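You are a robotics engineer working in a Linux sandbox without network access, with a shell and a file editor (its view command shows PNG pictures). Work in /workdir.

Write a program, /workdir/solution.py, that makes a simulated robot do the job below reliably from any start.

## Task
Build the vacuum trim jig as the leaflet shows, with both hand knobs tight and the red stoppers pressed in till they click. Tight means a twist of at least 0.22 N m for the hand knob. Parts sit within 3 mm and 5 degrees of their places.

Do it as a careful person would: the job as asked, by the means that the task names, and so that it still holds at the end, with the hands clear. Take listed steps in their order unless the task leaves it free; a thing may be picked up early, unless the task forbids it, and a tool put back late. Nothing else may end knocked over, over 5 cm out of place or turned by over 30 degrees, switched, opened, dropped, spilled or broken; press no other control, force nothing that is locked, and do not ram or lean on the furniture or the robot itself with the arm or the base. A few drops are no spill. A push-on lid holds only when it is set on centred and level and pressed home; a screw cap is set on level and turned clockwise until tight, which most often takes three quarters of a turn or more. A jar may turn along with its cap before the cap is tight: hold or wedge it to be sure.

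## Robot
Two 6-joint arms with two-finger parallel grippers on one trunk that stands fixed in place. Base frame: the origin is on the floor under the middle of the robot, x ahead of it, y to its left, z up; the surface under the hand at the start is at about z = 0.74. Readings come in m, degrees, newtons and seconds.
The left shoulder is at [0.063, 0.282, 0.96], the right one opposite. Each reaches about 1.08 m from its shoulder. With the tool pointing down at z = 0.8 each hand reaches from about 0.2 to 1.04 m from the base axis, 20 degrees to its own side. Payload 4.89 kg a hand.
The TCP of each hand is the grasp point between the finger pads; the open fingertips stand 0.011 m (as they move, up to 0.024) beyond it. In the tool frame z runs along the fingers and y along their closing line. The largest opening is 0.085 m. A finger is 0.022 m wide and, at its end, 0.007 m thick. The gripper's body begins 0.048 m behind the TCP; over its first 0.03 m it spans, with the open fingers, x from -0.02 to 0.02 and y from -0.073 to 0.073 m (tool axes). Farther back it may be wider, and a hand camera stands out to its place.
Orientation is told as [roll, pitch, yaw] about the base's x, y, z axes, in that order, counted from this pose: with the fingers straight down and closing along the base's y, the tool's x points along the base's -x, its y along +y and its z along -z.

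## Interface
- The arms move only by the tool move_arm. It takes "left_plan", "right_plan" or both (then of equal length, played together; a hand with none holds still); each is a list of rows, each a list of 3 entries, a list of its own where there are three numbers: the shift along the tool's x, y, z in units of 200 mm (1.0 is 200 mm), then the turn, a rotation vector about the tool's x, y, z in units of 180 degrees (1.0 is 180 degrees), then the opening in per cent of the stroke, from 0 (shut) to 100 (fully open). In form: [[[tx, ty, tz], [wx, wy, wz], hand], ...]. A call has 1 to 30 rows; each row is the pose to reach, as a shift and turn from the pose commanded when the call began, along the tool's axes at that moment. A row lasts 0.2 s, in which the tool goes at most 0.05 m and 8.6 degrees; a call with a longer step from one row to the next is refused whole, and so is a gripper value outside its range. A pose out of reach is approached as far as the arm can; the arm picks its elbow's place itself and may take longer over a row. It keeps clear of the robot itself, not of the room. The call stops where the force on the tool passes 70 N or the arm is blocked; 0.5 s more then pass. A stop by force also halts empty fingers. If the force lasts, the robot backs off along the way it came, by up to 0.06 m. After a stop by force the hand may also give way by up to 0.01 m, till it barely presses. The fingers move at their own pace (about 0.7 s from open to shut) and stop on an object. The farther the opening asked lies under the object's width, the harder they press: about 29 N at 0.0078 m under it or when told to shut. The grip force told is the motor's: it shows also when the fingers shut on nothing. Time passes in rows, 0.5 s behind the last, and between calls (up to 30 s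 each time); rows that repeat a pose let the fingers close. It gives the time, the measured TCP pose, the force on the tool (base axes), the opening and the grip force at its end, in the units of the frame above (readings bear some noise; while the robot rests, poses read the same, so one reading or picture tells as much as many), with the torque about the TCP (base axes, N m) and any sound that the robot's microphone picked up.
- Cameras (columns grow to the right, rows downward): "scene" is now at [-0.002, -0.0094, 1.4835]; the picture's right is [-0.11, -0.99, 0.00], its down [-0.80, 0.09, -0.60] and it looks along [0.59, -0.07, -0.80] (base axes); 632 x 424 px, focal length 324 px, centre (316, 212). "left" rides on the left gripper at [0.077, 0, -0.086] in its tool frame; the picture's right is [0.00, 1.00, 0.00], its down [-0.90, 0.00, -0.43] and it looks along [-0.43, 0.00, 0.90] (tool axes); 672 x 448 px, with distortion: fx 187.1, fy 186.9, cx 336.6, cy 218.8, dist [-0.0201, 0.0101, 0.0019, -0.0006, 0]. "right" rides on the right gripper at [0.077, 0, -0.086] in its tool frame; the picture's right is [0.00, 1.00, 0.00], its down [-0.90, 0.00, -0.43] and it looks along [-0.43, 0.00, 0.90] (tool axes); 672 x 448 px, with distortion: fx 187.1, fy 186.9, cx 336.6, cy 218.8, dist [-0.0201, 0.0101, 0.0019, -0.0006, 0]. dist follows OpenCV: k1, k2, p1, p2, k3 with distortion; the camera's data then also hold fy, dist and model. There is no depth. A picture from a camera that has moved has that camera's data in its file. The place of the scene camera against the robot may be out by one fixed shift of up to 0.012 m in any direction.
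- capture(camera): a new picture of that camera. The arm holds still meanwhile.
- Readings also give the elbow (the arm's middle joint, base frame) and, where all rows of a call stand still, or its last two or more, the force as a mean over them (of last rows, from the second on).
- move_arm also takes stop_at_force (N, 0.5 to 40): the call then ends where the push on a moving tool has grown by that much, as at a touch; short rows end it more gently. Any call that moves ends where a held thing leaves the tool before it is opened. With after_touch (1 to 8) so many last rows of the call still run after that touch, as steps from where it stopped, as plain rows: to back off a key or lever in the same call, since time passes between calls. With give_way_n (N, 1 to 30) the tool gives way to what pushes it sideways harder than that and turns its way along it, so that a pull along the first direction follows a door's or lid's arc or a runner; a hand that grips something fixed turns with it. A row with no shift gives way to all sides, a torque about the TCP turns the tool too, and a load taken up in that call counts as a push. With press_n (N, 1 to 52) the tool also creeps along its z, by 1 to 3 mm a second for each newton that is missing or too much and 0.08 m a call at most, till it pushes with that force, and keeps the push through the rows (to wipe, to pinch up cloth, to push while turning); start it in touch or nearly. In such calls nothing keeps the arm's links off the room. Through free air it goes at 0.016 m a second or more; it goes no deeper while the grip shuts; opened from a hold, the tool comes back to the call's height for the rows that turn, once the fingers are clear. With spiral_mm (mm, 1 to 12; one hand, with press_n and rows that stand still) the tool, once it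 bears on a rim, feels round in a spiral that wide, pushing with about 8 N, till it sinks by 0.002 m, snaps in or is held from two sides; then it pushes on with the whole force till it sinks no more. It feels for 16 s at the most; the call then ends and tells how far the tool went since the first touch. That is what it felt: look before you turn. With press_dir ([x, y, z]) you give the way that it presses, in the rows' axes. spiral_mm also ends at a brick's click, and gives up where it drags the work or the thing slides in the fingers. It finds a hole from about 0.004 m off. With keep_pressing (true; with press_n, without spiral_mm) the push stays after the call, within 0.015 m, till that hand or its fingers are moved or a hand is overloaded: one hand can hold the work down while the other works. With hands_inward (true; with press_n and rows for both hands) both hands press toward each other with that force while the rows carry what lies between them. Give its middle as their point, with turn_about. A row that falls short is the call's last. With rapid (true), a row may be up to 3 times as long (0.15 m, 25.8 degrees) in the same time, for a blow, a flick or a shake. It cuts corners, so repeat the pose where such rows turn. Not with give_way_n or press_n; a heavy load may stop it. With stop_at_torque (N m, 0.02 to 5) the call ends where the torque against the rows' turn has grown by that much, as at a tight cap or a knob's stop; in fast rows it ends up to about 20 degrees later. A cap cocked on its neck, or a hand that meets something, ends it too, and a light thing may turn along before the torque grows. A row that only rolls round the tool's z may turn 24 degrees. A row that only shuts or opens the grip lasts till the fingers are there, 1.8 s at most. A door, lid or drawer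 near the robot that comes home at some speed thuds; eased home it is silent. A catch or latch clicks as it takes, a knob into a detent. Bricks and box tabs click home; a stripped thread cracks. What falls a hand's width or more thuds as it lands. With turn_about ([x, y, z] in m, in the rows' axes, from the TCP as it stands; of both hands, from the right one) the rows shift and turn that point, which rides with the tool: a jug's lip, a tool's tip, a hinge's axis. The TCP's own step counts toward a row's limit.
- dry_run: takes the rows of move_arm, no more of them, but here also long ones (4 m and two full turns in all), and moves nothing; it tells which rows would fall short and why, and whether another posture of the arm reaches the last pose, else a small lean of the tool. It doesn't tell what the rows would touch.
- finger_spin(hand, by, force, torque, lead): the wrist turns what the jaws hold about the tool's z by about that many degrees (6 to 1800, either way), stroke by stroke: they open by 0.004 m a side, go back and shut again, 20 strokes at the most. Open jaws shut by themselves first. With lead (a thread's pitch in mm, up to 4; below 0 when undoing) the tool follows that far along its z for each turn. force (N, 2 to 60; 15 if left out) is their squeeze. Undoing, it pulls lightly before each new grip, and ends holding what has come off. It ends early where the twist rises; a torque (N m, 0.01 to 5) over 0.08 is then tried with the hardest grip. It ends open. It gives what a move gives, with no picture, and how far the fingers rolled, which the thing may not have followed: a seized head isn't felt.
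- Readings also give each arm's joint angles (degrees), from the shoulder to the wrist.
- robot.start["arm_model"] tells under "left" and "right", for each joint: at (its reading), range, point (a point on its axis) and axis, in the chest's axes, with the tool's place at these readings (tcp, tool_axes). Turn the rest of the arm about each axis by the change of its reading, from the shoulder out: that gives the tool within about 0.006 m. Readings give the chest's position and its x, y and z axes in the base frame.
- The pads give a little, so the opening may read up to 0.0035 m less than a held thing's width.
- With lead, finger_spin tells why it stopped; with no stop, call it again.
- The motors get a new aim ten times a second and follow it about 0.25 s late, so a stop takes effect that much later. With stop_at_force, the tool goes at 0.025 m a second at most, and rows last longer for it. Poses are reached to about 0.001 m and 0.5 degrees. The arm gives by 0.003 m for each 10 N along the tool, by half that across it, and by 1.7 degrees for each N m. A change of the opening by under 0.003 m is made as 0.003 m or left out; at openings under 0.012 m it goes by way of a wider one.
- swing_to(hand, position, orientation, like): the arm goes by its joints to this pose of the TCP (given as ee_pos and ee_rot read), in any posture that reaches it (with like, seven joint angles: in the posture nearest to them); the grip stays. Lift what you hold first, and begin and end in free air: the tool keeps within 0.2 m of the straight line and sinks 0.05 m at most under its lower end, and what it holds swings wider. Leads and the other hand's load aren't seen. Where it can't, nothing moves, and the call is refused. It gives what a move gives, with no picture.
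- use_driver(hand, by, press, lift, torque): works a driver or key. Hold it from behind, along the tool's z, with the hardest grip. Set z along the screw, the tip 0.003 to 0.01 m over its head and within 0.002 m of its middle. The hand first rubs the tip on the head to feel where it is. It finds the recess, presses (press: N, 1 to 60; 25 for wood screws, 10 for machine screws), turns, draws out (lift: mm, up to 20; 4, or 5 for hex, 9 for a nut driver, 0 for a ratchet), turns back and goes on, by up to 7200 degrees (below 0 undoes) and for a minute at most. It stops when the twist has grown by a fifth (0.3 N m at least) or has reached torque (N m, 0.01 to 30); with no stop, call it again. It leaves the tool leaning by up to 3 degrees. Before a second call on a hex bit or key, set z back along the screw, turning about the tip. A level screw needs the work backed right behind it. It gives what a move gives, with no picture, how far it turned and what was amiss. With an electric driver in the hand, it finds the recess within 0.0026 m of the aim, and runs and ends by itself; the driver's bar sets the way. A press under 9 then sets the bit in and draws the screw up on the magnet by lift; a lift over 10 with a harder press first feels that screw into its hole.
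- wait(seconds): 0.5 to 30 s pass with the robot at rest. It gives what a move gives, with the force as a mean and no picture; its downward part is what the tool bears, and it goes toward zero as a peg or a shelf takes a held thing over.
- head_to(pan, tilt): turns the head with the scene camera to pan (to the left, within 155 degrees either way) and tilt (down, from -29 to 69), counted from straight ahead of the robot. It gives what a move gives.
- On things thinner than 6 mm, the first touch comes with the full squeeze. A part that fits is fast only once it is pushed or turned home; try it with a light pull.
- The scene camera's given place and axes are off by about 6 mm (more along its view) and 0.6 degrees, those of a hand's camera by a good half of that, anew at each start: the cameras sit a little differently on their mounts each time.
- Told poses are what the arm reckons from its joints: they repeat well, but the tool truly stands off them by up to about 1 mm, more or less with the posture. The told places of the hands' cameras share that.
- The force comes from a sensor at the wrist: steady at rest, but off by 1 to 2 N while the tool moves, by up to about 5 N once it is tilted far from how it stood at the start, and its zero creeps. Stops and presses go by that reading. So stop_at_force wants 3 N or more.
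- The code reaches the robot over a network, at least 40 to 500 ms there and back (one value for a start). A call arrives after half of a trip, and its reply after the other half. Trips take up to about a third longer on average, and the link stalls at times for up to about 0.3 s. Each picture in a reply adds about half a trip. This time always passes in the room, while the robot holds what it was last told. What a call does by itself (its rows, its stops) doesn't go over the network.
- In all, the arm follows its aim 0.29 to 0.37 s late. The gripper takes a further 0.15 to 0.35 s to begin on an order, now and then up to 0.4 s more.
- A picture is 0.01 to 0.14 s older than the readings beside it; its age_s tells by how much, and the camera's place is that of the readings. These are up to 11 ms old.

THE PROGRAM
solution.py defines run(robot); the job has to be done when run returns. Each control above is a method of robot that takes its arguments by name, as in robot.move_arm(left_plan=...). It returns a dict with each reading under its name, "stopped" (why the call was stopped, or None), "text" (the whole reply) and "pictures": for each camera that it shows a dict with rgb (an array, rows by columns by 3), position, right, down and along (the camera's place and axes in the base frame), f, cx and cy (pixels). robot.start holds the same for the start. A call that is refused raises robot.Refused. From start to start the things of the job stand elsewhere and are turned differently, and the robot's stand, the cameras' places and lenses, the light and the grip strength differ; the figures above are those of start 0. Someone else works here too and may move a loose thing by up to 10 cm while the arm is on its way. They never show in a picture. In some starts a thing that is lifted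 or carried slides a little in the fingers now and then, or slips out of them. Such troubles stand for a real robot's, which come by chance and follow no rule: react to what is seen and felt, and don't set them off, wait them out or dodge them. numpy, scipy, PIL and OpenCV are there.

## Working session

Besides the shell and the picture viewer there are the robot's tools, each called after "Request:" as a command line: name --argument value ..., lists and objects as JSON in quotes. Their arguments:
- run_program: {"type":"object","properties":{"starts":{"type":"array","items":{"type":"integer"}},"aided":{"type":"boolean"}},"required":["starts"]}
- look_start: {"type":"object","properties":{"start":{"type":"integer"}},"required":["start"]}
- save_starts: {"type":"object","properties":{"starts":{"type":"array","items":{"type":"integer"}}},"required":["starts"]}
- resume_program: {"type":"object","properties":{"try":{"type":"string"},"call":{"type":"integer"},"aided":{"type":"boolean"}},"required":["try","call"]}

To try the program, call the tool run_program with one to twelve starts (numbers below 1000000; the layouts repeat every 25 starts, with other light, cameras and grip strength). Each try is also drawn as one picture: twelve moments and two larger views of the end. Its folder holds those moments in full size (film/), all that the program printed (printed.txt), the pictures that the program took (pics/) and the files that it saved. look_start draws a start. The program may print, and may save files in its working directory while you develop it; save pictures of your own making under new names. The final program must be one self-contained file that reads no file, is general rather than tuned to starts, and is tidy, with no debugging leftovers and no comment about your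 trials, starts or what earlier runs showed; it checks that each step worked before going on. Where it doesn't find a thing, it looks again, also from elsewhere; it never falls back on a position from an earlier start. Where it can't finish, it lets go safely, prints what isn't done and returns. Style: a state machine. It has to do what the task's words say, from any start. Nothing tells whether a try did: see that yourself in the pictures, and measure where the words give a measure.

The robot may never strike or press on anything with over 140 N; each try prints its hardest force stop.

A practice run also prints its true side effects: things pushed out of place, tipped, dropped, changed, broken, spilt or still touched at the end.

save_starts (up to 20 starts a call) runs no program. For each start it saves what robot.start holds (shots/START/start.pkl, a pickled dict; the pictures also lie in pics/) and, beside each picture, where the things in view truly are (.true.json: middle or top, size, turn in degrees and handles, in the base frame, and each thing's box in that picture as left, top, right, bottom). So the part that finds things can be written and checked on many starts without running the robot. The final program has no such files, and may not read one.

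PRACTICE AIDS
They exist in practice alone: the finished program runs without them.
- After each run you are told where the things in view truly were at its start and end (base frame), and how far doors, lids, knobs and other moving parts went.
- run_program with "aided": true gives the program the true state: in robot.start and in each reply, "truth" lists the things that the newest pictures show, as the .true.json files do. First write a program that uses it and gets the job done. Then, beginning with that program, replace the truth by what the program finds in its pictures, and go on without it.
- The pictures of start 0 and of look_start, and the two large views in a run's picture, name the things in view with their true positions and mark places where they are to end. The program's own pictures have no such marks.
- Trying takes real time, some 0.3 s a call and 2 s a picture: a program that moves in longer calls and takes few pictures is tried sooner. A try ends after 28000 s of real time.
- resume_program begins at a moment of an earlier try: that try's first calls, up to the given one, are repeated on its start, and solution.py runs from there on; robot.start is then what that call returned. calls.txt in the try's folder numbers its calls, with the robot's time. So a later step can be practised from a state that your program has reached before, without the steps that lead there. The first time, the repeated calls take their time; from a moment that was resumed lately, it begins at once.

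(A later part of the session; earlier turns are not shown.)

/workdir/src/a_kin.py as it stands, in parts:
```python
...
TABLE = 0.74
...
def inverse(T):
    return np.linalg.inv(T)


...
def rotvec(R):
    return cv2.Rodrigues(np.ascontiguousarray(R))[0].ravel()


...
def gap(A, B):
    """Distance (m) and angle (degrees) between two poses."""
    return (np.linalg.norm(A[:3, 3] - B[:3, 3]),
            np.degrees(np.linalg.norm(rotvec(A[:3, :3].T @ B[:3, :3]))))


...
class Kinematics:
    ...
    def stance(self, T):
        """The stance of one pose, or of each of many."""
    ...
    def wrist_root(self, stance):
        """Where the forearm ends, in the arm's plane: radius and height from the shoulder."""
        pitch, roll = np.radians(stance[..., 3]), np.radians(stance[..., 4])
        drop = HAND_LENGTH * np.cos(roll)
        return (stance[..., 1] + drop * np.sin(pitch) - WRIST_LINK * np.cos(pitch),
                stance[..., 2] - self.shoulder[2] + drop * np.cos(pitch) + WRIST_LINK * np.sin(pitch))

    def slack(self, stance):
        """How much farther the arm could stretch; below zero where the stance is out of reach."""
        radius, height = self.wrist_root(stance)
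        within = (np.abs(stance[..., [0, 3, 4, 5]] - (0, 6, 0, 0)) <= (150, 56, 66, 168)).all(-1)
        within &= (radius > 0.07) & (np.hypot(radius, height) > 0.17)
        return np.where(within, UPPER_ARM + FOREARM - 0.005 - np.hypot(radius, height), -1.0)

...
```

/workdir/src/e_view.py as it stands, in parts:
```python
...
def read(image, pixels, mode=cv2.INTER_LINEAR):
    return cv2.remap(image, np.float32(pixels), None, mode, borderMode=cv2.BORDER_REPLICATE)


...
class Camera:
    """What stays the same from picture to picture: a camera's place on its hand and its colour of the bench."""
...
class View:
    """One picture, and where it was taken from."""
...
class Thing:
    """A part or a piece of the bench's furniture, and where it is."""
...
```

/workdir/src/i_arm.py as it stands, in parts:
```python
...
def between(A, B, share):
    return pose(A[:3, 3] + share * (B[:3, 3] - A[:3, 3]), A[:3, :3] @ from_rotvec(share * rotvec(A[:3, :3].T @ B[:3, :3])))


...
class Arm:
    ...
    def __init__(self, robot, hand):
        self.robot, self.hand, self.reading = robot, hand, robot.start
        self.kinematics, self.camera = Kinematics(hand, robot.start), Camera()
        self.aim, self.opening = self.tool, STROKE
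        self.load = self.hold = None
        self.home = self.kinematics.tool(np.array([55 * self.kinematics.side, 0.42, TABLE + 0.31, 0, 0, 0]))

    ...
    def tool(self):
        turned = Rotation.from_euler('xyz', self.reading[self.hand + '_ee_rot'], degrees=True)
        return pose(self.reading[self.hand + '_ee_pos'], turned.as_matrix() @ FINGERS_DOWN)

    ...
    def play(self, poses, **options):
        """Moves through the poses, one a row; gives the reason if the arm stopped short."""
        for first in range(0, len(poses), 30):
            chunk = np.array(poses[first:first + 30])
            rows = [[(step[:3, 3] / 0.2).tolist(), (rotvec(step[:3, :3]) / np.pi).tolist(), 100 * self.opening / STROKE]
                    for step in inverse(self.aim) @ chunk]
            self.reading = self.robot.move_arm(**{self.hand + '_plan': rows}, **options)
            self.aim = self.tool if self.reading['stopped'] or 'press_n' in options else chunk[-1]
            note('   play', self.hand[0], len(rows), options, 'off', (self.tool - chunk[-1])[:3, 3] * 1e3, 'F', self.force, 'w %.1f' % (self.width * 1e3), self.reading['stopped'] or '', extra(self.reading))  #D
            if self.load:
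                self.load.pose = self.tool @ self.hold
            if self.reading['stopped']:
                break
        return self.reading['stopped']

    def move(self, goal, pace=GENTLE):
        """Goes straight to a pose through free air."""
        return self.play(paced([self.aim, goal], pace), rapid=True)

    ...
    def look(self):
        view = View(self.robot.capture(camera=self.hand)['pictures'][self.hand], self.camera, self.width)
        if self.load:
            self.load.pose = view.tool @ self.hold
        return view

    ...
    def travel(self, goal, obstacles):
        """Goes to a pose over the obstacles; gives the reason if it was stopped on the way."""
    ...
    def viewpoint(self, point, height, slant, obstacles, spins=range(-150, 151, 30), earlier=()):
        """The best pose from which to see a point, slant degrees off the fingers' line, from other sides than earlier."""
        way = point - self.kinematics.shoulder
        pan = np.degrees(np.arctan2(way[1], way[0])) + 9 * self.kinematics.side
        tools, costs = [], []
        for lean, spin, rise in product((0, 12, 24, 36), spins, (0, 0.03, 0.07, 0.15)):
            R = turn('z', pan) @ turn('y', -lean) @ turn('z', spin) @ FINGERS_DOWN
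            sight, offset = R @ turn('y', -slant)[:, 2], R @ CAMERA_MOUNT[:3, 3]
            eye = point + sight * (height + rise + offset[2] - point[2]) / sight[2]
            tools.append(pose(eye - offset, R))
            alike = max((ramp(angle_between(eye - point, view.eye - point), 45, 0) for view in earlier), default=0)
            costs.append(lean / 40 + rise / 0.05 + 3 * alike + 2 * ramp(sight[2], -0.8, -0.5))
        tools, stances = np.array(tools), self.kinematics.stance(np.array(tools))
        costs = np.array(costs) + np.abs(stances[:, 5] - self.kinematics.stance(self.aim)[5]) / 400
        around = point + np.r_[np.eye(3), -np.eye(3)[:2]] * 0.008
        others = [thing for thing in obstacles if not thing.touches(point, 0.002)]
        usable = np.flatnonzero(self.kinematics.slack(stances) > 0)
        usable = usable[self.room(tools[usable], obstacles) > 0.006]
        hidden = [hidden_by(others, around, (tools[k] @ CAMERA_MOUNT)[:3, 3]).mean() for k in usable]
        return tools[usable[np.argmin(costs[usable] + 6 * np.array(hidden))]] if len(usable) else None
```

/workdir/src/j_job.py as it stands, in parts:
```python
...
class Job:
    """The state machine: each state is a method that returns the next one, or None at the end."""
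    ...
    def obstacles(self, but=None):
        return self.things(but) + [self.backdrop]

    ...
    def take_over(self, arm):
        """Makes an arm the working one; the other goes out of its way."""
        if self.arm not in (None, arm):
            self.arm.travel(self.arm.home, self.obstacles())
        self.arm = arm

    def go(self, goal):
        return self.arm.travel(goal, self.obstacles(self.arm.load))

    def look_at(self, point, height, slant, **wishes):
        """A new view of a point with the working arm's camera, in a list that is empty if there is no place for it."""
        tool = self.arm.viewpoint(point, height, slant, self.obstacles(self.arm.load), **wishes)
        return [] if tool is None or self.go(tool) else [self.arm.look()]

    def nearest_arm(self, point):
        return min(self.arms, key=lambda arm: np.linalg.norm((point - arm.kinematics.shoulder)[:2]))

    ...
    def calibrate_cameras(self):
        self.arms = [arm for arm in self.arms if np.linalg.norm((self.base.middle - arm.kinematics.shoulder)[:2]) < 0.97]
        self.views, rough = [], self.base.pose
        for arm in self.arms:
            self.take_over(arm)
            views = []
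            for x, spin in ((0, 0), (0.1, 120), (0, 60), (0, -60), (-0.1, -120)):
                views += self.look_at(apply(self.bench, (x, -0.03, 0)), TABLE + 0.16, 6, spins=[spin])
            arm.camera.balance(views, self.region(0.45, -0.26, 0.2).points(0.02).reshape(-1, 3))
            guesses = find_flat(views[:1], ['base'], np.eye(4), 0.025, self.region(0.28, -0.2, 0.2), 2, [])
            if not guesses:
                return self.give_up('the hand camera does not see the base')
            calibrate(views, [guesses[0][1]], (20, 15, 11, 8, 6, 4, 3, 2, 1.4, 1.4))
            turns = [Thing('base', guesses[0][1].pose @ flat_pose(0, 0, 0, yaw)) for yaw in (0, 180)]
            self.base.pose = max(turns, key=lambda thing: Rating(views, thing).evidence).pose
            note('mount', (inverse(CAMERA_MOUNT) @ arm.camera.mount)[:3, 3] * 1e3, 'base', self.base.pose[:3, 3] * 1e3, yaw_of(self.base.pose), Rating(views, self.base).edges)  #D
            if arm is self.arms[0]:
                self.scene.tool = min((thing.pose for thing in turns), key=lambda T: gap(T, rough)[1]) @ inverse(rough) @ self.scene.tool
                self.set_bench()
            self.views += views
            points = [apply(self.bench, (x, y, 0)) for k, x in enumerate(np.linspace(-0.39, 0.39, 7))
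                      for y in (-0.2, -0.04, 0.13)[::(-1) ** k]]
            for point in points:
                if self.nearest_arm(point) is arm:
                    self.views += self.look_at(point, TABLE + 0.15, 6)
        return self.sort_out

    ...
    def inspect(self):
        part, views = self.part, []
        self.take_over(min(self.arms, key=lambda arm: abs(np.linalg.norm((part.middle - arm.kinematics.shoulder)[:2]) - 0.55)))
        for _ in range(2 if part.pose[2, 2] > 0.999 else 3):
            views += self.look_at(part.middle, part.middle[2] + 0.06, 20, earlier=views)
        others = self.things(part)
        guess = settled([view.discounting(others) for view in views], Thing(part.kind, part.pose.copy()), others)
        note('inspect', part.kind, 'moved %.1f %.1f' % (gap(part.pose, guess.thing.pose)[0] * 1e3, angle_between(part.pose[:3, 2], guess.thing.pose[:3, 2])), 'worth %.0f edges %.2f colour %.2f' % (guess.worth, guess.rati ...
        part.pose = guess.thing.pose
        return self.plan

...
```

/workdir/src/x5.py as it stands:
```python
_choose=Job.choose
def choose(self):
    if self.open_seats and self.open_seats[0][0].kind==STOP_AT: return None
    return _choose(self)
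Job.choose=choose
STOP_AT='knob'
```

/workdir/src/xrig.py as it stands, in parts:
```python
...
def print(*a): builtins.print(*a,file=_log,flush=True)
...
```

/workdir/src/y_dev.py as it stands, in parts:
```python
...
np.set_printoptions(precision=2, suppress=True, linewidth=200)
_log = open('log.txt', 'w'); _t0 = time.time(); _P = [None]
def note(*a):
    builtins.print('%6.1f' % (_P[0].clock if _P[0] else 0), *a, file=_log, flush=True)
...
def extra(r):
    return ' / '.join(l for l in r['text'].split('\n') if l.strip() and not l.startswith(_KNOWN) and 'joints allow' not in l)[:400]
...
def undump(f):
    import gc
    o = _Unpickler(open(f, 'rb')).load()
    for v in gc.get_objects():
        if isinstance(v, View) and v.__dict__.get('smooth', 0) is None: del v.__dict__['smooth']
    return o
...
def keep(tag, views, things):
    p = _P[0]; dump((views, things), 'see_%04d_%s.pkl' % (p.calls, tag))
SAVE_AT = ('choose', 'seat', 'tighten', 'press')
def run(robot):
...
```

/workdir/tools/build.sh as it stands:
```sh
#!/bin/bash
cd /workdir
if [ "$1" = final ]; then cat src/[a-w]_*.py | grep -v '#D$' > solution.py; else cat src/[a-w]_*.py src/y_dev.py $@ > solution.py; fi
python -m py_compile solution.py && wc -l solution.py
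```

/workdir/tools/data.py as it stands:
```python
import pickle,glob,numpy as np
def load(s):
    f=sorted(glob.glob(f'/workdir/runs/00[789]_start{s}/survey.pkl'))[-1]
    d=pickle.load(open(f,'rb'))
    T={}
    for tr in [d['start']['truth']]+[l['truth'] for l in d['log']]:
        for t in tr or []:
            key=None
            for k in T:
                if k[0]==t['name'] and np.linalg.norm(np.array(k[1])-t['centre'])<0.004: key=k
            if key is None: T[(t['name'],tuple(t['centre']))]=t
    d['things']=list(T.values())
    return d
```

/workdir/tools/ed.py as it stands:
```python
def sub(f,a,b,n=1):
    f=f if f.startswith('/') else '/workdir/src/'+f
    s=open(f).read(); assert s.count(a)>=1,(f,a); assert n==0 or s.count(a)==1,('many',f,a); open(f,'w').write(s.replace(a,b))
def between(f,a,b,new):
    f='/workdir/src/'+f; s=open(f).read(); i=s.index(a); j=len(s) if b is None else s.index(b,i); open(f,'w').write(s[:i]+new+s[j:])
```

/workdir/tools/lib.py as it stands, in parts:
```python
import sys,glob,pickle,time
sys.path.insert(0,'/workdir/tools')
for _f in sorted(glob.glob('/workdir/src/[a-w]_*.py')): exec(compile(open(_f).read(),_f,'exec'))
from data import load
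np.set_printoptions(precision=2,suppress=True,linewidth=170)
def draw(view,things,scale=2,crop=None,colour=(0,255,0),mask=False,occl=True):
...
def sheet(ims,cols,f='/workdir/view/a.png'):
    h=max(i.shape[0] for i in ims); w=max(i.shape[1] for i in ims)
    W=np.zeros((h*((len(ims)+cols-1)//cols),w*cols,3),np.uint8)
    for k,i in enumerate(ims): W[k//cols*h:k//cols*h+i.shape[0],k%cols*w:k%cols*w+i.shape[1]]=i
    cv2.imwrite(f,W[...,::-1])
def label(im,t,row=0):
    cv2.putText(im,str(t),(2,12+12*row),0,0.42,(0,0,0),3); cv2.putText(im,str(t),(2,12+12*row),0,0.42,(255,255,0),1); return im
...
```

```bash
cd /workdir; cut -c1-220 runs/015_start20/log.txt; cat > tools/see.py <<'E'
from lib import *
import os
os.chdir('/tmp'); exec(open('/workdir/src/y_dev.py').read().split('SAVE_AT =')[0].replace("open('log.txt', 'w')","None"))
Thing.__module__='x'
# usage: see.py run pattern [crop mm] [cols] [scale]
run=sys.argv[1]; files=[f for p in sys.argv[2].split(',') for f in sorted(glob.glob('/workdir/runs/%s*/see_%s*.pkl'%(run,p)))]
crop=eval(sys.argv[3]) if len(sys.argv)>3 else None; cols=int(sys.argv[4]) if len(sys.argv)>4 else 2; scale=float(sys.argv[5]) if len(sys.argv)>5 else 1
ims=[]
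for f in files:
    views,things=undump(f)
    for v in views[:6]:
        ims.append(label(draw(v,things if os.environ.get('RAW') is None else [],scale,crop),os.path.basename(f)[4:-4]))
sheet(ims,cols); print(len(ims))
E
```

```text
 101.1 resume /workdir/runs/015_start20 101.1
 101.1 resumed /workdir/runs/014_start20/state_0066_101.1.pkl
 101.1 == choose call 66 real 1 cpu 1 mem 105 
 101.1 == inspect call 66 real 1 cpu 1 mem 109 ball
 101.1   route 0.890 room 7.0 [  60.      0.67    0.82    0.     -0.   -116.18]
 104.7    play r 13 {'rapid': True} off [ 12.71 -18.05  14.48] F [-0.1  0.5  0.1] w 85.2  right hand out of reach, approached as far as the arm can: row 11 (row 11: the arm would meet the other arm; short by 0.01 m and 1
 104.7   route 0.835 room 7.0 [ 62.77   0.7    0.82 -12.     0.22  31.03]
 106.5    play r 15 {'rapid': True} off [ 32.97 -52.16  18.88] F [ 0.2  0.2 -0.7] w 85.2  right hand out of reach, approached as far as the arm can: row 1 (row 1: the arm would meet the other arm; short by 0.01 m and 0.0
 106.5 inspect ball moved 6.6 0.0 worth 18 edges 0.62 colour 0.97
 106.5 == plan call 70 real 7 cpu 1 mem 142 ball
 106.5 plan ball right cost 0.7 tilts 0 0 w 0.016 seat [153. -66.  11.] drop 0.003
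 106.5 == fetch call 70 real 10 cpu 4 mem 212 ball
 106.5   route 0.835 room 7.0 [ 62.06   0.68   0.82   0.     0.   -40.25]
 112.7    play r 9 {'rapid': True} off [ 24.73 -26.95  38.59] F [0.1 0.4 0. ] w 85.2  right hand out of reach, approached as far as the arm can: row 7 (row 7: joint 6 at its end (1 is at the shoulder); short by 0.003 m a
 112.7 fetch ball moved 1.2 0.0 edges 0.57 colour 0.97
 115.1    play r 1 {} off [ 24.63 -26.95  38.49] F [ 0.   0.3 -0.1] w 30.0  
 116.2    play r 1 {'rapid': True} off [ 26.73 -23.91  38.89] F [0.4 0.3 0. ] w 30.0  
 118.7    play r 7 {'stop_at_force': 6} off [ 26.43 -19.01  39.49] F [0.1 1.  0.4] w 30.0  
 120.3    play r 1 {} off [ 26.43 -19.01  39.49] F [0.2 0.9 0.9] w 0.0  
 120.3 gripped 0.0 for 16.0 27.6
```

```bash
cd /workdir; grep -m1 'out of reach' runs/015_start20/log.txt | cut -c90-600; cat > src/x4.py <<'E'
def choose(self):
    L,R=self.arms
    for a in (L,R):
        a.home=a.kinematics.tool(np.array([95*a.kinematics.side,0.3,1.05,0,0,0.])); a.travel(a.home,self.obstacles())
    keep('scene',[View(self.robot.capture(camera='scene')['pictures']['scene'],Camera())],[])
    arm=R; K=arm.kinematics
    first=True
    for pitch,z in ((0,0.76),(0,0.95),(-40,0.76),(45,0.76)):
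      for r in (0.2,0.3,0.4,0.5,0.6,0.7,0.8,0.9):
        S=np.array([0,r,z,pitch,0,0.])
        if K.slack(S)<0: continue
        arm.travel(K.tool(np.array([-40,0.45,1.05,0,0,0.])),self.obstacles()) if first else None
        pans=list(range(-40,101,10))
        rows=[]
        for p in pans:
            S[0]=p; D=inverse(arm.aim)@K.tool(S); rows.append([(D[:3,3]/0.2).tolist(),(rotvec(D[:3,:3])/np.pi).tolist(),100])
        try: t=self.robot.dry_run(right_plan=rows)['text']
        except Exception as e: t=str(e)
        t=' '.join(l for l in t.split('\n') if not l.startswith(_KNOWN))
        note(pitch,z,r,t[:600 if first else 170]); first=False
Job.choose=choose
E
tools/build.sh src/x4.py
```

```text
 right hand out of reach, approached as far as the arm can: row 11 (row 11: the arm would meet the other arm; short by 0.01 m and 1.0 degrees)
1986 solution.py
```

Request:
resume_program --try "012_start20" --call 66

```text
start 20: the program ran to its end; ended at 119 s after 30 calls; force stops 0; side effects: none; picture: runs/016_start20/film.png
truly, at the start (base frame, m): jig base middle [0.503, 0.15, 0.797], turned -90.0 degrees; long wall middle [0.49, 0.442, 0.771], turned 3.0 degrees; long wall middle [0.52, 0.375, 0.771], turned -4.0 degrees; plain end wall middle [0.333, -0.188, 0.767], turned 107.0 degrees; holed baffle middle [0.582, -0.138, 0.767], turned 68.0 degrees; hose end wall middle [0.402, -0.098, 0.767], turned 178.0 degrees; fiber gasket middle [0.463, 0.556, 0.756], turned 5.0 degrees; resin nest middle [0.499, -0.329, 0.754], turned 169.0 degrees; crown block middle [0.322, -0.098, 0.751], turned -82.0 degrees; dowel pin middle [0.263, 0.09, 0.757], turned 152.0 degrees; spacer ring middle [0.294, 0.445, 0.745], turned 26.0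 degrees; tooling ball middle [0.267, 0.249, 0.76], turned -90.0 degrees; flanged bushing middle [0.264, -0.051, 0.752], turned 170.0 degrees; dowel pin middle [0.277, 0.322, 0.757], turned -113.0 degrees; spacer ring middle [0.325, 0.336, 0.745], turned -86.0 degrees; tooling ball middle [0.354, 0.393, 0.76], turned -143.0 degrees
truly, at the end (base frame, m): jig base middle [0.503, 0.15, 0.797], turned -90.0 degrees; long wall middle [0.49, 0.442, 0.771], turned 3.0 degrees; long wall middle [0.52, 0.375, 0.771], turned -4.0 degrees; plain end wall middle [0.333, -0.188, 0.767], turned 107.0 degrees; holed baffle middle [0.582, -0.138, 0.767], turned 68.0 degrees; hose end wall middle [0.402, -0.098, 0.767], turned 178.0 degrees; fiber gasket middle [0.463, 0.556, 0.756], turned 5.0 degrees; resin nest middle [0.499, -0.329, 0.754], turned 169.0 degrees; crown block middle [0.322, -0.098, 0.751], turned -82.0 degrees; dowel pin middle [0.263, 0.09, 0.757], turned 152.0 degrees; spacer ring middle [0.294, 0.445, 0.745], turned 26.0 degrees; tooling ball middle [0.267, 0.249, 0.76], turned -90.0 degrees; flanged bushing middle [0.264, -0.051, 0.752], turned 170.0 degrees; dowel pin middle [0.277, 0.322, 0.757], turned -113.0 degrees; spacer ring middle [0.325, 0.336, 0.745], turned -86.0 degrees; tooling ball middle [0.354, 0.393, 0.76], turned -143.0 degrees
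```

```bash
cd /workdir; cut -c8-330 runs/016_start20/log.txt | tail -32
```

```text
  route 1.050 room 7.0 [95.    0.3   1.05  0.    0.    0.  ]
   play l 5 {'rapid': True} off [-0.44 -0.34 -0.6 ] F [ 0.1 -0.2 -0.2] w 85.2  
  route 1.050 room 7.0 [-95.     0.3    1.05  -0.    -0.     0.  ]
   play r 13 {'rapid': True} off [-0.24  0.44 -0.4 ] F [0.4 0.5 0.1] w 85.2  
  route 1.050 room 7.0 [-40.     0.45   1.05   0.    -0.     0.  ]
   play r 7 {'rapid': True} off [-0.25  0.9   0.4 ] F [-0.2  0.3 -0.2] w 85.2  
0 0.76 0.3 right hand would fall short: row 9, 10, 11, 12, 13, 14, 15 (row 9: the arm would meet the robot's body; short by 0.017 m and 3.0 degrees; no clear posture reaches the last pose from here)
0 0.76 0.4 right hand would fall short: row 10, 11, 12, 13, 14, 15 (row 10: the arm would meet the robot's body; short by 0.014 m and 2.0 degrees; no clear posture reaches the last 
0 0.76 0.5 right hand would fall short: row 11, 12, 13, 14, 15 (row 11: the arm would meet the robot's body; short by 0.039 m and 4.0 degrees; no clear posture reaches the last pose
0 0.76 0.6 right hand would fall short: row 12, 13, 14, 15 (row 12: the arm would meet the robot's body; short by 0.097 m and 9.0 degrees; no clear posture reaches the last pose fro
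0 0.76 0.7 right hand would fall short: row 12, 13, 14, 15 (row 12: the arm would meet the robot's body; short by 0.063 m and 5.0 degrees; no clear posture reaches the last pose fro
0 0.76 0.8 right hand would fall short: row 12, 13, 14, 15 (row 12: the arm would meet the other arm; short by 0.107 m and 8.0 degrees; no clear posture reaches the last pose from h
0 0.76 0.9 right hand would fall short: row 12, 13, 14, 15 (row 12: the arm would meet the other arm; short by 0.12 m and 8.0 degrees; no clear posture reaches the last pose from he
0 0.95 0.2 every row is in reach
0 0.95 0.3 every row is in reach
0 0.95 0.4 right hand would fall short: row 13, 14, 15 (row 13: the arm would meet the robot's body; short by 0.021 m and 3.0 degrees; no clear posture reaches the last pose from he
0 0.95 0.5 right hand would fall short: row 14, 15 (row 14: the arm would meet the robot's body; short by 0.07 m and 8.0 degrees; no clear posture reaches the last pose from here)
0 0.95 0.6 right hand would fall short: row 14, 15 (row 14: the arm would meet the robot's body; short by 0.021 m and 2.0 degrees; no clear posture reaches the last pose from here; 
0 0.95 0.7 right hand would fall short: row 11, 12, 13, 14, 15 (row 11: the arm would meet the other arm; short by 0.03 m and 2.0 degrees; no clear posture reaches the last pose fro
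0 0.95 0.8 right hand would fall short: row 12, 13, 14, 15 (row 12: the arm would meet the other arm; short by 0.143 m and 10.0 degrees; no clear posture reaches the last pose from 
-40 0.76 0.4 right hand would fall short: row 10, 11, 12, 13, 14, 15 (row 10: the arm would meet the robot's body; short by 0.073 m and 10.0 degrees; no clear posture reaches the last
-40 0.76 0.5 right hand would fall short: row 11, 12, 13, 14, 15 (row 11: the arm would meet the robot's body; short by 0.071 m and 8.0 degrees; no clear posture reaches the last pose
-40 0.76 0.6 right hand would fall short: row 11, 12, 13, 14, 15 (row 11: the arm would meet the robot's body; short by 0.006 m and 1.0 degrees; no clear posture reaches the last pose
-40 0.76 0.7 right hand would fall short: row 12, 13, 14, 15 (row 12: the arm would meet the robot's body; short by 0.078 m and 6.0 degrees; no clear posture reaches the last pose fro
-40 0.76 0.8 right hand would fall short: row 12, 13, 14, 15 (row 12: the arm would meet the robot's body; short by 0.041 m and 3.0 degrees; no clear posture reaches the last pose fro
-40 0.76 0.9 right hand would fall short: row 12, 13, 14, 15 (row 12: the arm would meet the other arm; short by 0.072 m and 5.0 degrees; no clear posture reaches the last pose from h
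45 0.76 0.2 right hand would fall short: row 8, 9, 10, 11, 12, 13, 14, 15 (row 8: the arm would meet the robot's body; short by 0.035 m and 8.0 degrees; no clear posture reaches the 
45 0.76 0.3 right hand would fall short: row 9, 10, 11, 12, 13, 14, 15 (row 9: the arm would meet the robot's body; short by 0.004 m and 1.0 degrees; no clear posture reaches the las
45 0.76 0.4 right hand would fall short: row 11, 12, 13, 14, 15 (row 11: the arm would meet the robot's body; short by 0.07 m and 10.0 degrees; no clear posture reaches the last pose
45 0.76 0.5 right hand would fall short: row 11, 12, 13, 14, 15 (row 11: the arm would meet the robot's body; short by 0.023 m and 3.0 degrees; no clear posture reaches the last pose
45 0.76 0.6 right hand would fall short: row 12, 13, 14, 15 (row 12: the arm would meet the other arm; short by 0.083 m and 8.0 degrees; no clear posture reaches the last pose from h
45 0.76 0.7 right hand would fall short: row 12, 13, 14, 15 (row 12: the arm would meet the other arm; short by 0.094 m and 8.0 degrees; no clear posture reaches the last pose from h
```

```bash
cd /workdir; cat > src/x4.py <<'E'
def choose(self):
    L,R=self.arms
    for a in (L,R):
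        a.home=a.kinematics.tool(np.array([95*a.kinematics.side,0.3,1.05,0,0,0.])); a.travel(a.home,self.obstacles())
    arm=R; K=arm.kinematics
    arm.travel(K.tool(np.array([0,0.35,1.0,0,0,0.])),self.obstacles())
    for pan,pitch,z,spin in [(p,q,z,s) for p in (-20,15) for q in (0,20,45) for z in (0.76,0.85) for s in (0,150)]+[(0,-30,0.76,0),(0,-30,0.76,150),(0,0,0.76,90),(0,0,0.76,-90)]:
        rs=np.arange(0.36,-0.1,-0.02); rows=[]
        for r in rs:
            D=inverse(arm.aim)@K.tool(np.array([pan,r,z,pitch,0,spin])); rows.append([(D[:3,3]/0.2).tolist(),(rotvec(D[:3,:3])/np.pi).tolist(),100])
        try: t=self.robot.dry_run(right_plan=rows)['text']
        except Exception as e: t=str(e)
        t=' '.join(l for l in t.split('\n') if not l.startswith(_KNOWN))
        import re; m=re.search(r'\(row (\d+): ([^;]*)',t)
        if m: r=rs[int(m[1])-1]; note(pan,pitch,z,spin,'%.2f'%r,np.array(K.wrist_root(np.array([pan,r,z,pitch,0,spin]))),m[2])
        else: note(pan,pitch,z,spin,t[:100])
Job.choose=choose
E
tools/build.sh src/x4.py
```

```text
1982 solution.py
```

Request:
resume_program --try "012_start20" --call 66

```text
start 20: the program ran to its end; ended at 119 s after 31 calls; force stops 0; side effects: none; picture: runs/017_start20/film.png
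truly, at the start (base frame, m): jig base middle [0.503, 0.15, 0.797], turned -90.0 degrees; long wall middle [0.49, 0.442, 0.771], turned 3.0 degrees; long wall middle [0.52, 0.375, 0.771], turned -4.0 degrees; plain end wall middle [0.333, -0.188, 0.767], turned 107.0 degrees; holed baffle middle [0.582, -0.138, 0.767], turned 68.0 degrees; hose end wall middle [0.402, -0.098, 0.767], turned 178.0 degrees; fiber gasket middle [0.463, 0.556, 0.756], turned 5.0 degrees; resin nest middle [0.499, -0.329, 0.754], turned 169.0 degrees; crown block middle [0.322, -0.098, 0.751], turned -82.0 degrees; dowel pin middle [0.263, 0.09, 0.757], turned 152.0 degrees; spacer ring middle [0.294, 0.445, 0.745], turned 26.0 degrees; tooling ball middle [0.267, 0.249, 0.76], turned -90.0 degrees; flanged bushing middle [0.264, -0.051, 0.752], turned 170.0 degrees; dowel pin middle [0.277, 0.322, 0.757], turned -113.0 degrees; spacer ring middle [0.325, 0.336, 0.745], turned -86.0 degrees; tooling ball middle [0.354, 0.393, 0.76], turned -143.0 degrees
truly, at the end (base frame, m): jig base middle [0.503, 0.15, 0.797], turned -90.0 degrees; long wall middle [0.49, 0.442, 0.771], turned 3.0 degrees; long wall middle [0.52, 0.375, 0.771], turned -4.0 degrees; plain end wall middle [0.333, -0.188, 0.767], turned 107.0 degrees; holed baffle middle [0.582, -0.138, 0.767], turned 68.0 degrees; hose end wall middle [0.402, -0.098, 0.767], turned 178.0 degrees; fiber gasket middle [0.463, 0.556, 0.756], turned 5.0 degrees; resin nest middle [0.499, -0.329, 0.754], turned 169.0 degrees; crown block middle [0.322, -0.098, 0.751], turned -82.0 degrees; dowel pin middle [0.263, 0.09, 0.757], turned 152.0 degrees; spacer ring middle [0.294, 0.445, 0.745], turned 26.0 degrees; tooling ball middle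 [0.267, 0.249, 0.76], turned -90.0 degrees; flanged bushing middle [0.264, -0.051, 0.752], turned 170.0 degrees; dowel pin middle [0.277, 0.322, 0.757], turned -113.0 degrees; spacer ring middle [0.325, 0.336, 0.745], turned -86.0 degrees; tooling ball middle [0.354, 0.393, 0.76], turned -143.0 degrees
```

```bash
cd /workdir; cut -c8-130 runs/017_start20/log.txt | tail -28
```

```text
-20 0 0.76 0 0.22 [0.12 0.04] the arm would meet the robot's body
-20 0 0.76 150 0.22 [0.12 0.04] the arm would meet the robot's body
-20 0 0.85 0 0.18 [0.08 0.13] the arm would meet the robot's body
-20 0 0.85 150 0.16 [0.06 0.13] the arm would meet the robot's body
-20 20 0.76 0 0.14 [0.13 0.06] the arm would meet the robot's body
-20 20 0.76 150 0.14 [0.13 0.06] the arm would meet the robot's body
-20 20 0.85 0 0.12 [0.11 0.15] the arm would meet the robot's body
-20 20 0.85 150 0.10 [0.09 0.15] the arm would meet the robot's body
-20 45 0.76 0 0.08 [0.18 0.04] the arm would meet the robot's body
-20 45 0.76 150 0.10 [0.2  0.04] the arm would meet the robot's body
-20 45 0.85 0 0.08 [0.18 0.13] the arm would meet the robot's body
-20 45 0.85 150 0.06 [0.16 0.13] the arm would meet the robot's body
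15 0 0.76 0 0.22 [0.12 0.04] the arm would meet the robot's body
15 0 0.76 150 0.22 [0.12 0.04] the arm would meet the robot's body
15 0 0.85 0 0.18 [0.08 0.13] the arm would meet the robot's body
15 0 0.85 150 0.16 [0.06 0.13] the arm would meet the robot's body
15 20 0.76 0 0.16 [0.15 0.06] the arm would meet the robot's body
15 20 0.76 150 0.16 [0.15 0.06] the arm would meet the robot's body
15 20 0.85 0 0.12 [0.11 0.15] the arm would meet the robot's body
15 20 0.85 150 0.10 [0.09 0.15] the arm would meet the robot's body
15 45 0.76 0 0.16 [0.26 0.04] the arm would meet the robot's body
15 45 0.76 150 0.16 [0.26 0.04] the arm would meet the robot's body
15 45 0.85 0 0.08 [0.18 0.13] the arm would meet the robot's body
15 45 0.85 150 0.06 [0.16 0.13] the arm would meet the robot's body
0 -30 0.76 0 0.34 [ 0.13 -0.04] the arm would meet the robot's body
0 -30 0.76 150 0.34 [ 0.13 -0.04] the arm would meet the robot's body
0 0 0.76 90 0.22 [0.12 0.04] the arm would meet the robot's body
0 0 0.76 -90 0.22 [0.12 0.04] the arm would meet the robot's body
```

```bash
cd /workdir; python - <<'E'
import sys; sys.path.insert(0,'/workdir/tools')
from ed import *
sub('a_kin.py','''        within &= (radius > 0.07) & (np.hypot(radius, height) > 0.17)
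''','''        within &= (radius > 0.09) & (np.hypot(radius, height) > 0.168 + 0.07 * np.sin(np.radians(stance[..., 3])) ** 2)
        within &= (stance[..., 1] > 0.12) & (-self.side * stance[..., 0] < np.minimum(54, 2 + 90 * stance[..., 1]))
''')
sub('a_kin.py','''        """How much farther the arm could stretch; below zero where the stance is out of reach."""''','''        """How much farther the arm could stretch; below zero where it can't take the stance, or would meet the robot."""''')
sub('i_arm.py','''np.array([55 * self.kinematics.side, 0.42, TABLE + 0.31, 0, 0, 0])''','''np.array([95 * self.kinematics.side, 0.3, TABLE + 0.31, 0, 0, 0])''')
between('i_arm.py','''            self.aim = self.tool if self.reading['stopped']''','''    def move(''','''            stopped = self.reading['stopped'] or ('out of reach' if 'out of reach' in self.reading['text'] else None)
            self.aim = self.tool if stopped or 'press_n' in options else chunk[-1]
            note('   play', self.hand[0], len(rows), options, 'off', (self.tool - chunk[-1])[:3, 3] * 1e3, 'F', self.force, 'w %.1f' % (self.width * 1e3), self.reading['stopped'] or '', extra(self.reading))  #D
            if self.load:
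                self.load.pose = self.tool @ self.hold
            if stopped:
                return stopped
        return None

''')
E
cat >> src/x5.py <<'E'
def patch(job):
    for a in job.arms:
        home=a.kinematics.tool(np.array([95*a.kinematics.side,0.3,1.05,0,0,0.]))
        if gap(home,a.home)[0]>0.01:
            a.home=home
            if a is not job.arm: a.travel(a.home,job.obstacles())
E
tools/build.sh src/x5.py; cd tools; cat > /tmp/hdr.py <<'E'
E
grep -q 'def note' lib.py || sed -i 's/^from data import load/from data import load\ndef note(*a): pass/' lib.py; export OMP_NUM_THREADS=1 OPENBLAS_NUM_THREADS=1; (python t_plan.py 20 11 6 15 1 4 3 > /tmp/a.txt 2>&1 &) ; sleep 1
```

```text
1979 solution.py
```

Request:
resume_program --try "012_start20" --call 66

```text
start 20: the program ran to its end; ended at 104 s after 1 calls; force stops 0; side effects: none; picture: runs/018_start20/film.png
truly, at the start (base frame, m): jig base middle [0.503, 0.15, 0.797], turned -90.0 degrees; long wall middle [0.49, 0.442, 0.771], turned 3.0 degrees; long wall middle [0.52, 0.375, 0.771], turned -4.0 degrees; plain end wall middle [0.333, -0.188, 0.767], turned 107.0 degrees; holed baffle middle [0.582, -0.138, 0.767], turned 68.0 degrees; hose end wall middle [0.402, -0.098, 0.767], turned 178.0 degrees; fiber gasket middle [0.463, 0.556, 0.756], turned 5.0 degrees; resin nest middle [0.499, -0.329, 0.754], turned 169.0 degrees; crown block middle [0.322, -0.098, 0.751], turned -82.0 degrees; dowel pin middle [0.263, 0.09, 0.757], turned 152.0 degrees; spacer ring middle [0.294, 0.445, 0.745], turned 26.0 degrees; tooling ball middle [0.267, 0.249, 0.76], turned -90.0 degrees; flanged bushing middle [0.264, -0.051, 0.752], turned 170.0 degrees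; dowel pin middle [0.277, 0.322, 0.757], turned -113.0 degrees; spacer ring middle [0.325, 0.336, 0.745], turned -86.0 degrees; tooling ball middle [0.354, 0.393, 0.76], turned -143.0 degrees
truly, at the end (base frame, m): jig base middle [0.503, 0.15, 0.797], turned -90.0 degrees; long wall middle [0.49, 0.442, 0.771], turned 3.0 degrees; long wall middle [0.52, 0.375, 0.771], turned -4.0 degrees; plain end wall middle [0.333, -0.188, 0.767], turned 107.0 degrees; holed baffle middle [0.582, -0.138, 0.767], turned 68.0 degrees; hose end wall middle [0.402, -0.098, 0.767], turned 178.0 degrees; fiber gasket middle [0.463, 0.556, 0.756], turned 5.0 degrees; resin nest middle [0.499, -0.329, 0.754], turned 169.0 degrees; crown block middle [0.322, -0.098, 0.751], turned -82.0 degrees; dowel pin middle [0.263, 0.09, 0.757], turned 152.0 degrees; spacer ring middle [0.294, 0.445, 0.745], turned 26.0 degrees; tooling ball middle [0.267, 0.249, 0.76], turned -90.0 degrees; flanged bushing middle [0.264, -0.051, 0.752], turned 170.0 degrees; dowel pin middle [0.277, 0.322, 0.757], turned -113.0 degrees; spacer ring middle [0.325, 0.336, 0.745], turned -86.0 degrees; tooling ball middle [0.354, 0.393, 0.76], turned -143.0 degrees
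e 1962, in run
    job.run(getattr(job, name))
    ~~~~~~~^^^^^^^^^^^^^^^^^^^^
  File "solution.py", line 1662, in run
    state = state()
  File "solution.py", line 1775, in inspect
    guess = settled([view.discounting(others) for view in views], Thing(part.kind, part.pose.copy()), others)
  File "solution.py", line 1196, in settled
    refine(views, [thing], FREE, NEAR, others)
    ~~~~~~^^^^^^^^^^^^^^^^^^^^^^^^^^^^^^^^^^^^
  File "solution.py", line 851, in refine
    rows = np.concatenate([edge_offsets(view, thing, reach, [t for t in (*group, *others) if t is not thing])
                           for view in views for thing in group])
ValueError: need at least one array to concatenate
```

```bash
cd /workdir; cat /tmp/a.txt; cut -c1-260 runs/018_start20/log.txt | grep -v 'route\|rapid.: True} .* w [0-9.]*  $' | head -90
```

```text
 101.1 resume /workdir/runs/018_start20 101.1
 101.1 resumed /workdir/runs/017_start20/state_0066_101.1.pkl
 103.4 == choose call 67 real 2 cpu 1 mem 108 
 103.4 == inspect call 67 real 2 cpu 1 mem 111 ball
 103.4 Traceback (most recent call last):
  File "solution.py", line 1962, in run
    job.run(getattr(job, name))
    ~~~~~~~^^^^^^^^^^^^^^^^^^^^
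  File "solution.py", line 1662, in run
    state = state()
  File "solution.py", line 1775, in inspect
    guess = settled([view.discounting(others) for view in views], Thing(part.kind, part.pose.copy()), others)
  File "solution.py", line 1196, in settled
    refine(views, [thing], FREE, NEAR, others)
    ~~~~~~^^^^^^^^^^^^^^^^^^^^^^^^^^^^^^^^^^^^
  File "solution.py", line 851, in refine
    rows = np.concatenate([edge_offsets(view, thing, reach, [t for t in (*group, *others) if t is not thing])
                           for view in views for thing in group])
ValueError: need at least one array to concatenate
```

```bash
cd /workdir; python - <<'E'
import sys; sys.path.insert(0,'/workdir/tools')
from ed import *
sub('i_arm.py','product((0, 12, 24, 36), spins','product((-24, -12, 0, 12, 24, 36), spins')
sub('i_arm.py','costs.append(lean / 40 +','costs.append(abs(lean) / 40 +')
sub('i_arm.py','''        return tools[usable[np.argmin(costs[usable] + 6 * np.array(hidden))]] if len(usable) else None
''','''        return min(zip(costs[usable] + 6 * np.array(hidden), tools[usable]), key=lambda way: way[0], default=(np.inf, None))
''')
sub('i_arm.py','''"""The best pose from which to see a point, slant degrees off the fingers' line, from other sides than earlier."""''','''"""Cost and pose of the best view of a point, slant degrees off the fingers' line, unlike the earlier views."""''')
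between('j_job.py','    def look_at(','    def nearest_arm','''    def look_at(self, point, height, slant, arms=None, **wishes):
        """A new view of a point by a hand camera, in a list that is empty if there is no place for one."""
        ways = [(*arm.viewpoint(point, height, slant, self.obstacles(arm.load), **wishes), arm) for arm in arms or self.arms]
        _, tool, arm = min(ways, key=lambda way: way[0] + 1.2 * (way[2] is not self.arm))
        if tool is None:
            return []
        self.take_over(arm)
        return [] if self.go(tool) else [arm.look()]

''')
sub('j_job.py','TABLE + 0.16, 6, spins=[spin])','TABLE + 0.16, 6, [arm], spins=[spin])')
sub('j_job.py','self.look_at(point, TABLE + 0.15, 6)','self.look_at(point, TABLE + 0.15, 6, [arm])')
between('j_job.py','        self.take_over(min(self.arms, key=lambda arm: abs(','        for _ in range(2 if part','')
E
tools/build.sh src/x5.py; cd tools; cat /tmp/a.txt; export OMP_NUM_THREADS=1 OPENBLAS_NUM_THREADS=1; setsid nohup python t_plan.py 20 11 6 15 1 4 3 > /tmp/a.txt 2>&1 &
```

```text
1982 solution.py
20 26s 
```

Request:
resume_program --try "012_start20" --call 66

```text
start 20: the program ran to its end; ended at 689 s after 262 calls; force stops 0; side effects: none; picture: runs/019_start20/film.png
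truly, at the start (base frame, m): jig base middle [0.503, 0.15, 0.797], turned -90.0 degrees; long wall middle [0.49, 0.442, 0.771], turned 3.0 degrees; long wall middle [0.52, 0.375, 0.771], turned -4.0 degrees; plain end wall middle [0.333, -0.188, 0.767], turned 107.0 degrees; holed baffle middle [0.582, -0.138, 0.767], turned 68.0 degrees; hose end wall middle [0.402, -0.098, 0.767], turned 178.0 degrees; fiber gasket middle [0.463, 0.556, 0.756], turned 5.0 degrees; resin nest middle [0.499, -0.329, 0.754], turned 169.0 degrees; crown block middle [0.322, -0.098, 0.751], turned -82.0 degrees; dowel pin middle [0.263, 0.09, 0.757], turned 152.0 degrees; spacer ring middle [0.294, 0.445, 0.745], turned 26.0 degrees; tooling ball middle [0.267, 0.249, 0.76], turned -90.0 degrees; flanged bushing middle [0.264, -0.051, 0.752], turned 170.0 degrees; dowel pin middle [0.277, 0.322, 0.757], turned -113.0 degrees; spacer ring middle [0.325, 0.336, 0.745], turned -86.0 degrees; tooling ball middle [0.354, 0.393, 0.76], turned -143.0 degrees
truly, at the end (base frame, m): jig base middle [0.494, 0.148, 0.797], turned -90.0 degrees; long wall middle [0.551, 0.148, 0.789], turned 90.0 degrees; long wall middle [0.442, 0.149, 0.788], turned -90.0 degrees; plain end wall middle [0.503, 0.398, 0.747], turned -87.0 degrees; holed baffle middle [0.497, 0.177, 0.79], turned 0.0 degrees; hose end wall middle [0.519, 0.08, 0.792], turned 2.0 degrees; fiber gasket middle [0.462, 0.573, 0.756], turned 2.0 degrees; resin nest middle [0.628, 0.157, 0.771], turned -93.0 degrees; crown block middle [0.322, -0.098, 0.751], turned -82.0 degrees; dowel pin middle [0.263, 0.09, 0.757], turned 152.0 degrees; spacer ring middle [0.494, 0.228, 0.776], turned -24.0 degrees; tooling ball middle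 [0.429, 0.302, 0.771], turned -91.0 degrees; flanged bushing middle [0.559, -0.005, 0.762], turned -154.0 degrees; dowel pin middle [0.277, 0.322, 0.757], turned -113.0 degrees; spacer ring middle [0.507, 0.072, 0.825], turned 175.0 degrees; tooling ball middle [0.427, -0.004, 0.771], turned 158.0 degrees
```

```bash
cd /workdir; cat /tmp/a.txt; cat > tools/lg.sh <<'E'
#!/bin/bash
# condensed log: lg.sh run [from] [to]
f=$(ls -d /workdir/runs/$1*|tail -1)/log.txt
awk -v a=${2:-0} -v b=${3:-99999} '($1+0>=a && $1+0<=b) || $1+0==0' $f | grep -v '^ *0.0 \| route \|play . [0-9]* {\(.rapid.: True\)\?} .* w [0-9.]*  $' | sed 's/  */ /g; s/\[ /[/g; s/ \]/]/g; s/ real [0-9]* cpu [0-9]* mem [0-9]*//' | cut -c1-${W:-230}
E
chmod +x tools/lg.sh; tools/lg.sh 019 | head -80
```

```text
/dev/fd/11 33s  | knob l 7.2 t3/3 R102>102 | knob l 7.5 t3/3 R102>102
6 33s  | knob r 7.1 t3/3 R102>102 | knob l 5.7 t57/45
15 30s  | knob l 11.4 t15/63 R180>102
1 17s  | knob l inf t93/75 src inf dst 0.0
4 15s  PINCH | knob l 12.6 t0/0 R102>102
3 39s  | gasket l inf t50/50 src 0.9 dst 1.3 | knob r 8.5 t12/12 R88>102 | stopper r 11.0 t45/45 R180>90
 101.1 resume /workdir/runs/019_start20 101.1
 101.1 resumed /workdir/runs/017_start20/state_0066_101.1.pkl
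 103.4 == choose call 67 
 103.4 == inspect call 67 ball
 114.7 inspect ball moved 0.3 0.0 worth 40 edges 0.55 colour 0.97
 114.7 == plan call 72 ball
 114.7 plan ball left cost 1.1 tilts 15 15 w 0.016 seat [-153. -66. 11.] drop 0.003
 114.7 == fetch call 72 ball
 122.1 fetch ball moved 0.5 0.0 edges 0.62 colour 0.99
 128.0 play l 7 {'stop_at_force': 6} off [0.38 -0.57 0.19] F [-0.1 -0.7 0.4] w 30.0 
 129.6 gripped 15.6 for 16.0 35.3
 131.0 hold [0.14 0. 0.17] [-0. -1.2 -0.] edges 0.51 colour 0.67
 131.0 == seat call 80 ball
 134.1 hold [0.32 -0.02 0.04] [-0. 0.5 -0.] edges 0.53 colour 0.56
 134.1 base seen [1.12 0.77 -0.6] [0.5 0.25 -0.1]
 135.8 over part off [-0.05 -0.83 17.63] [-0.04 -0.19 90.1] F [-0.5 -0.7 -0.4] T [0.09 -0.04 -0.02]
 138.0 play l 6 {'stop_at_force': 4} off [-0.68 0.21 -0.17] F [-0.5 -1.6 -0.6] w 15.6 
 138.0 entered part off [-0.11 -0.61 8.83] [-0.04 -0.19 90.1] F [-0.5 -1.6 -0.6] T [0.21 -0.02 -0.06]
 139.6 play l 3 {'stop_at_force': 5} off [-0.34 -0.02 0.63] F [-0.3 -1.4 -0.6] w 15.6 
 139.6 home part off [0.12 -0.27 2.63] [-0.04 -0.19 90.1] F [-0.3 -1.4 -0.6] T [0.15 0.14 -0.05]
 139.6 == release call 85 ball
 144.6 base seen [0.77 0.24 -0.3] [0.1 0.14 -0.09]
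 144.6 SEATED ball [-0.14 0.17 0.33] [-0.02 0.09 90.09] edges 0.63 colour 0.75
 144.6 == choose call 89 ball
 144.6 == inspect call 89 ball
 153.2 inspect ball moved 0.3 0.0 worth 29 edges 0.57 colour 0.98
 153.2 == plan call 93 ball
 153.2 plan ball left cost 0.7 tilts 0 0 w 0.016 seat [153. -66. 11.] drop 0.003
 153.2 == fetch call 93 ball
 157.1 fetch ball moved 0.1 0.0 edges 0.59 colour 1.00
 163.4 play l 7 {'stop_at_force': 6} off [0.1 -0.28 0.02] F [-0.6 -0.6 0.1] w 30.0 
 165.2 gripped 15.6 for 16.0 35.0
 166.4 hold [-0.07 -0.01 0.28] [0.02 -1.45 0.] edges 0.47 colour 0.56
 166.4 == seat call 101 ball
 170.7 hold [0.28 -0. 0.04] [0.04 0.53 0.] edges 0.38 colour 0.46
 170.7 base seen [0.75 -0.3 0.76] [-0.22 0.17 -0.17]
 172.5 over part off [-0.15 -0.1 17.34] [-0.11 0.18 60.19] F [-0.2 -0.6 -0.2] T [0.08 -0.04 0.]
 174.7 play l 6 {'stop_at_force': 4} off [0.56 -0.25 0.46] F [0.3 -0.5 -0.7] w 15.6 
 174.7 entered part off [0.17 0.43 9.44] [-0.11 0.18 60.19] F [0.3 -0.5 -0.7] T [-0.06 -0.01 0.]
 176.3 play l 3 {'stop_at_force': 5} off [0.48 -0.47 0.26] F [0. -0.5 -0.4] w 15.6 
 176.3 home part off [0.4 0.36 2.24] [-0.11 0.18 60.19] F [0. -0.5 -0.4] T [0.07 0.02 0.]
 176.3 == release call 106 ball
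 181.2 base seen [0.6 0. 0.44] [-0.08 0.08 -0.19]
 181.2 SEATED ball [-0.08 -0.26 -0.16] [0.08 -0.17 60.19] edges 0.75 colour 0.65
 181.2 == choose call 110 ball
 181.2 == inspect call 110 bushing
 193.0 inspect bushing moved 0.6 0.0 worth 152 edges 0.80 colour 0.93
 193.0 == plan call 115 bushing
 193.0 plan bushing right cost 1.3 tilts 15 15 w 0.024 seat [153. 66. 9.5] drop 0.006
 193.0 == fetch call 115 bushing
 197.6 fetch bushing moved 0.4 0.0 edges 0.88 colour 0.96
 203.8 play r 7 {'stop_at_force': 6} off [0.7 0.76 0.09] F [-0.5 0.1 0.5] w 38.4 
 205.8 gripped 24.0 for 24.0 34.6
 207.0 hold [0.46 0.02 0.35] [0.05 -0.4 0.01] edges 0.75 colour 0.93
 207.0 == seat call 123 bushing
 210.9 hold [0.21 0.02 0.14] [0.02 0.66 0.] edges 0.75 colour 0.87
 210.9 base seen [0.29 -0.61 0.68] [-0.11 0.19 -0.01]
 212.6 over part off [-0.08 0.31 18.67] [-0.34 -0.2 120.04] F [-0.5 0.8 -0.1] T [-0.09 -0.09 0.06]
 214.8 play r 6 {'stop_at_force': 4} off [0.23 0.18 3.67] F [-0.8 0.6 0.4] w 24.0 stopped in row 6 (right hand): the force on the tool changed by as much as was asked; the commanded pose now lies on the row's line, as far along as
 214.8 entered part off [0.04 0.22 14.17] [-0.34 -0.2 120.04] F [-0.8 0.6 0.4] T [-0.17 -0.05 0.05]
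 218.4 play r 2 {'press_n': 8, 'spiral_mm': 3, 'press_dir': [-0.2571327931546962, -0.0, 0.9663760793213294]} off [-0.6 -0.7 -11.2] F [-1.2 0.6 1.8] w 24.0 stopped in row 2 (right hand): it sank and bears again, or is held from two
 218.4 spiral part off [0.77 -0.36 2.97] [-0.34 -0.2 120.04] F [-1.2 0.6 1.8] T [-0.05 -0.24 0.08]
 219.6 play r 1 {'stop_at_force': 5} off [-0.06 -0.44 -0.93] F [-2.3 -1.9 -1.3] w 24.0 
 219.6 home part off [0.44 -0.19 4.07] [-0.11 0.21 120.04] F [-2.3 -1.9 -1.3] T [-0.24 -0.05 0.06]
 219.6 == release call 129 bushing
 225.1 base seen [0.18 -0.47 0.58] [-0.06 0.19 -0.01]
 225.1 SEATED bushing [-0.07 0.28 0.52] [-0.11 0.08 120.04] edges 0.87 colour 0.94
 225.1 == choose call 133 bushing
 225.1 == inspect call 133 bushing
 232.2 inspect bushing moved 0.7 0.0 worth 148 edges 0.81 colour 0.94
 232.2 == plan call 137 bushing
 232.2 plan bushing left cost 0.7 tilts 0 0 w 0.024 seat [-153. 66. 9.5] drop 0.003
 232.2 == fetch call 137 bushing
 244.2 fetch bushing moved 0.3 0.0 edges 0.83 colour 0.88
 250.4 play l 7 {'stop_at_force': 6} off [-0.42 -0.85 1.24] F [-0.4 -0.5 0.4] w 38.0 
 251.9 gripped 23.6 for 24.0 35.0
 253.2 hold [-0.8 -0.01 0.64] [-0.02 -0.72 -0.] edges 0.74 colour 0.91
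 253.2 == seat call 146 bushing
 258.9 hold [0.07 0.01 0.16] [-0.03 0.28 -0.] edges 0.73 colour 0.89
 258.9 base seen [0.99 0.29 -0.48] [-0.15 0.03 -0.1]
```

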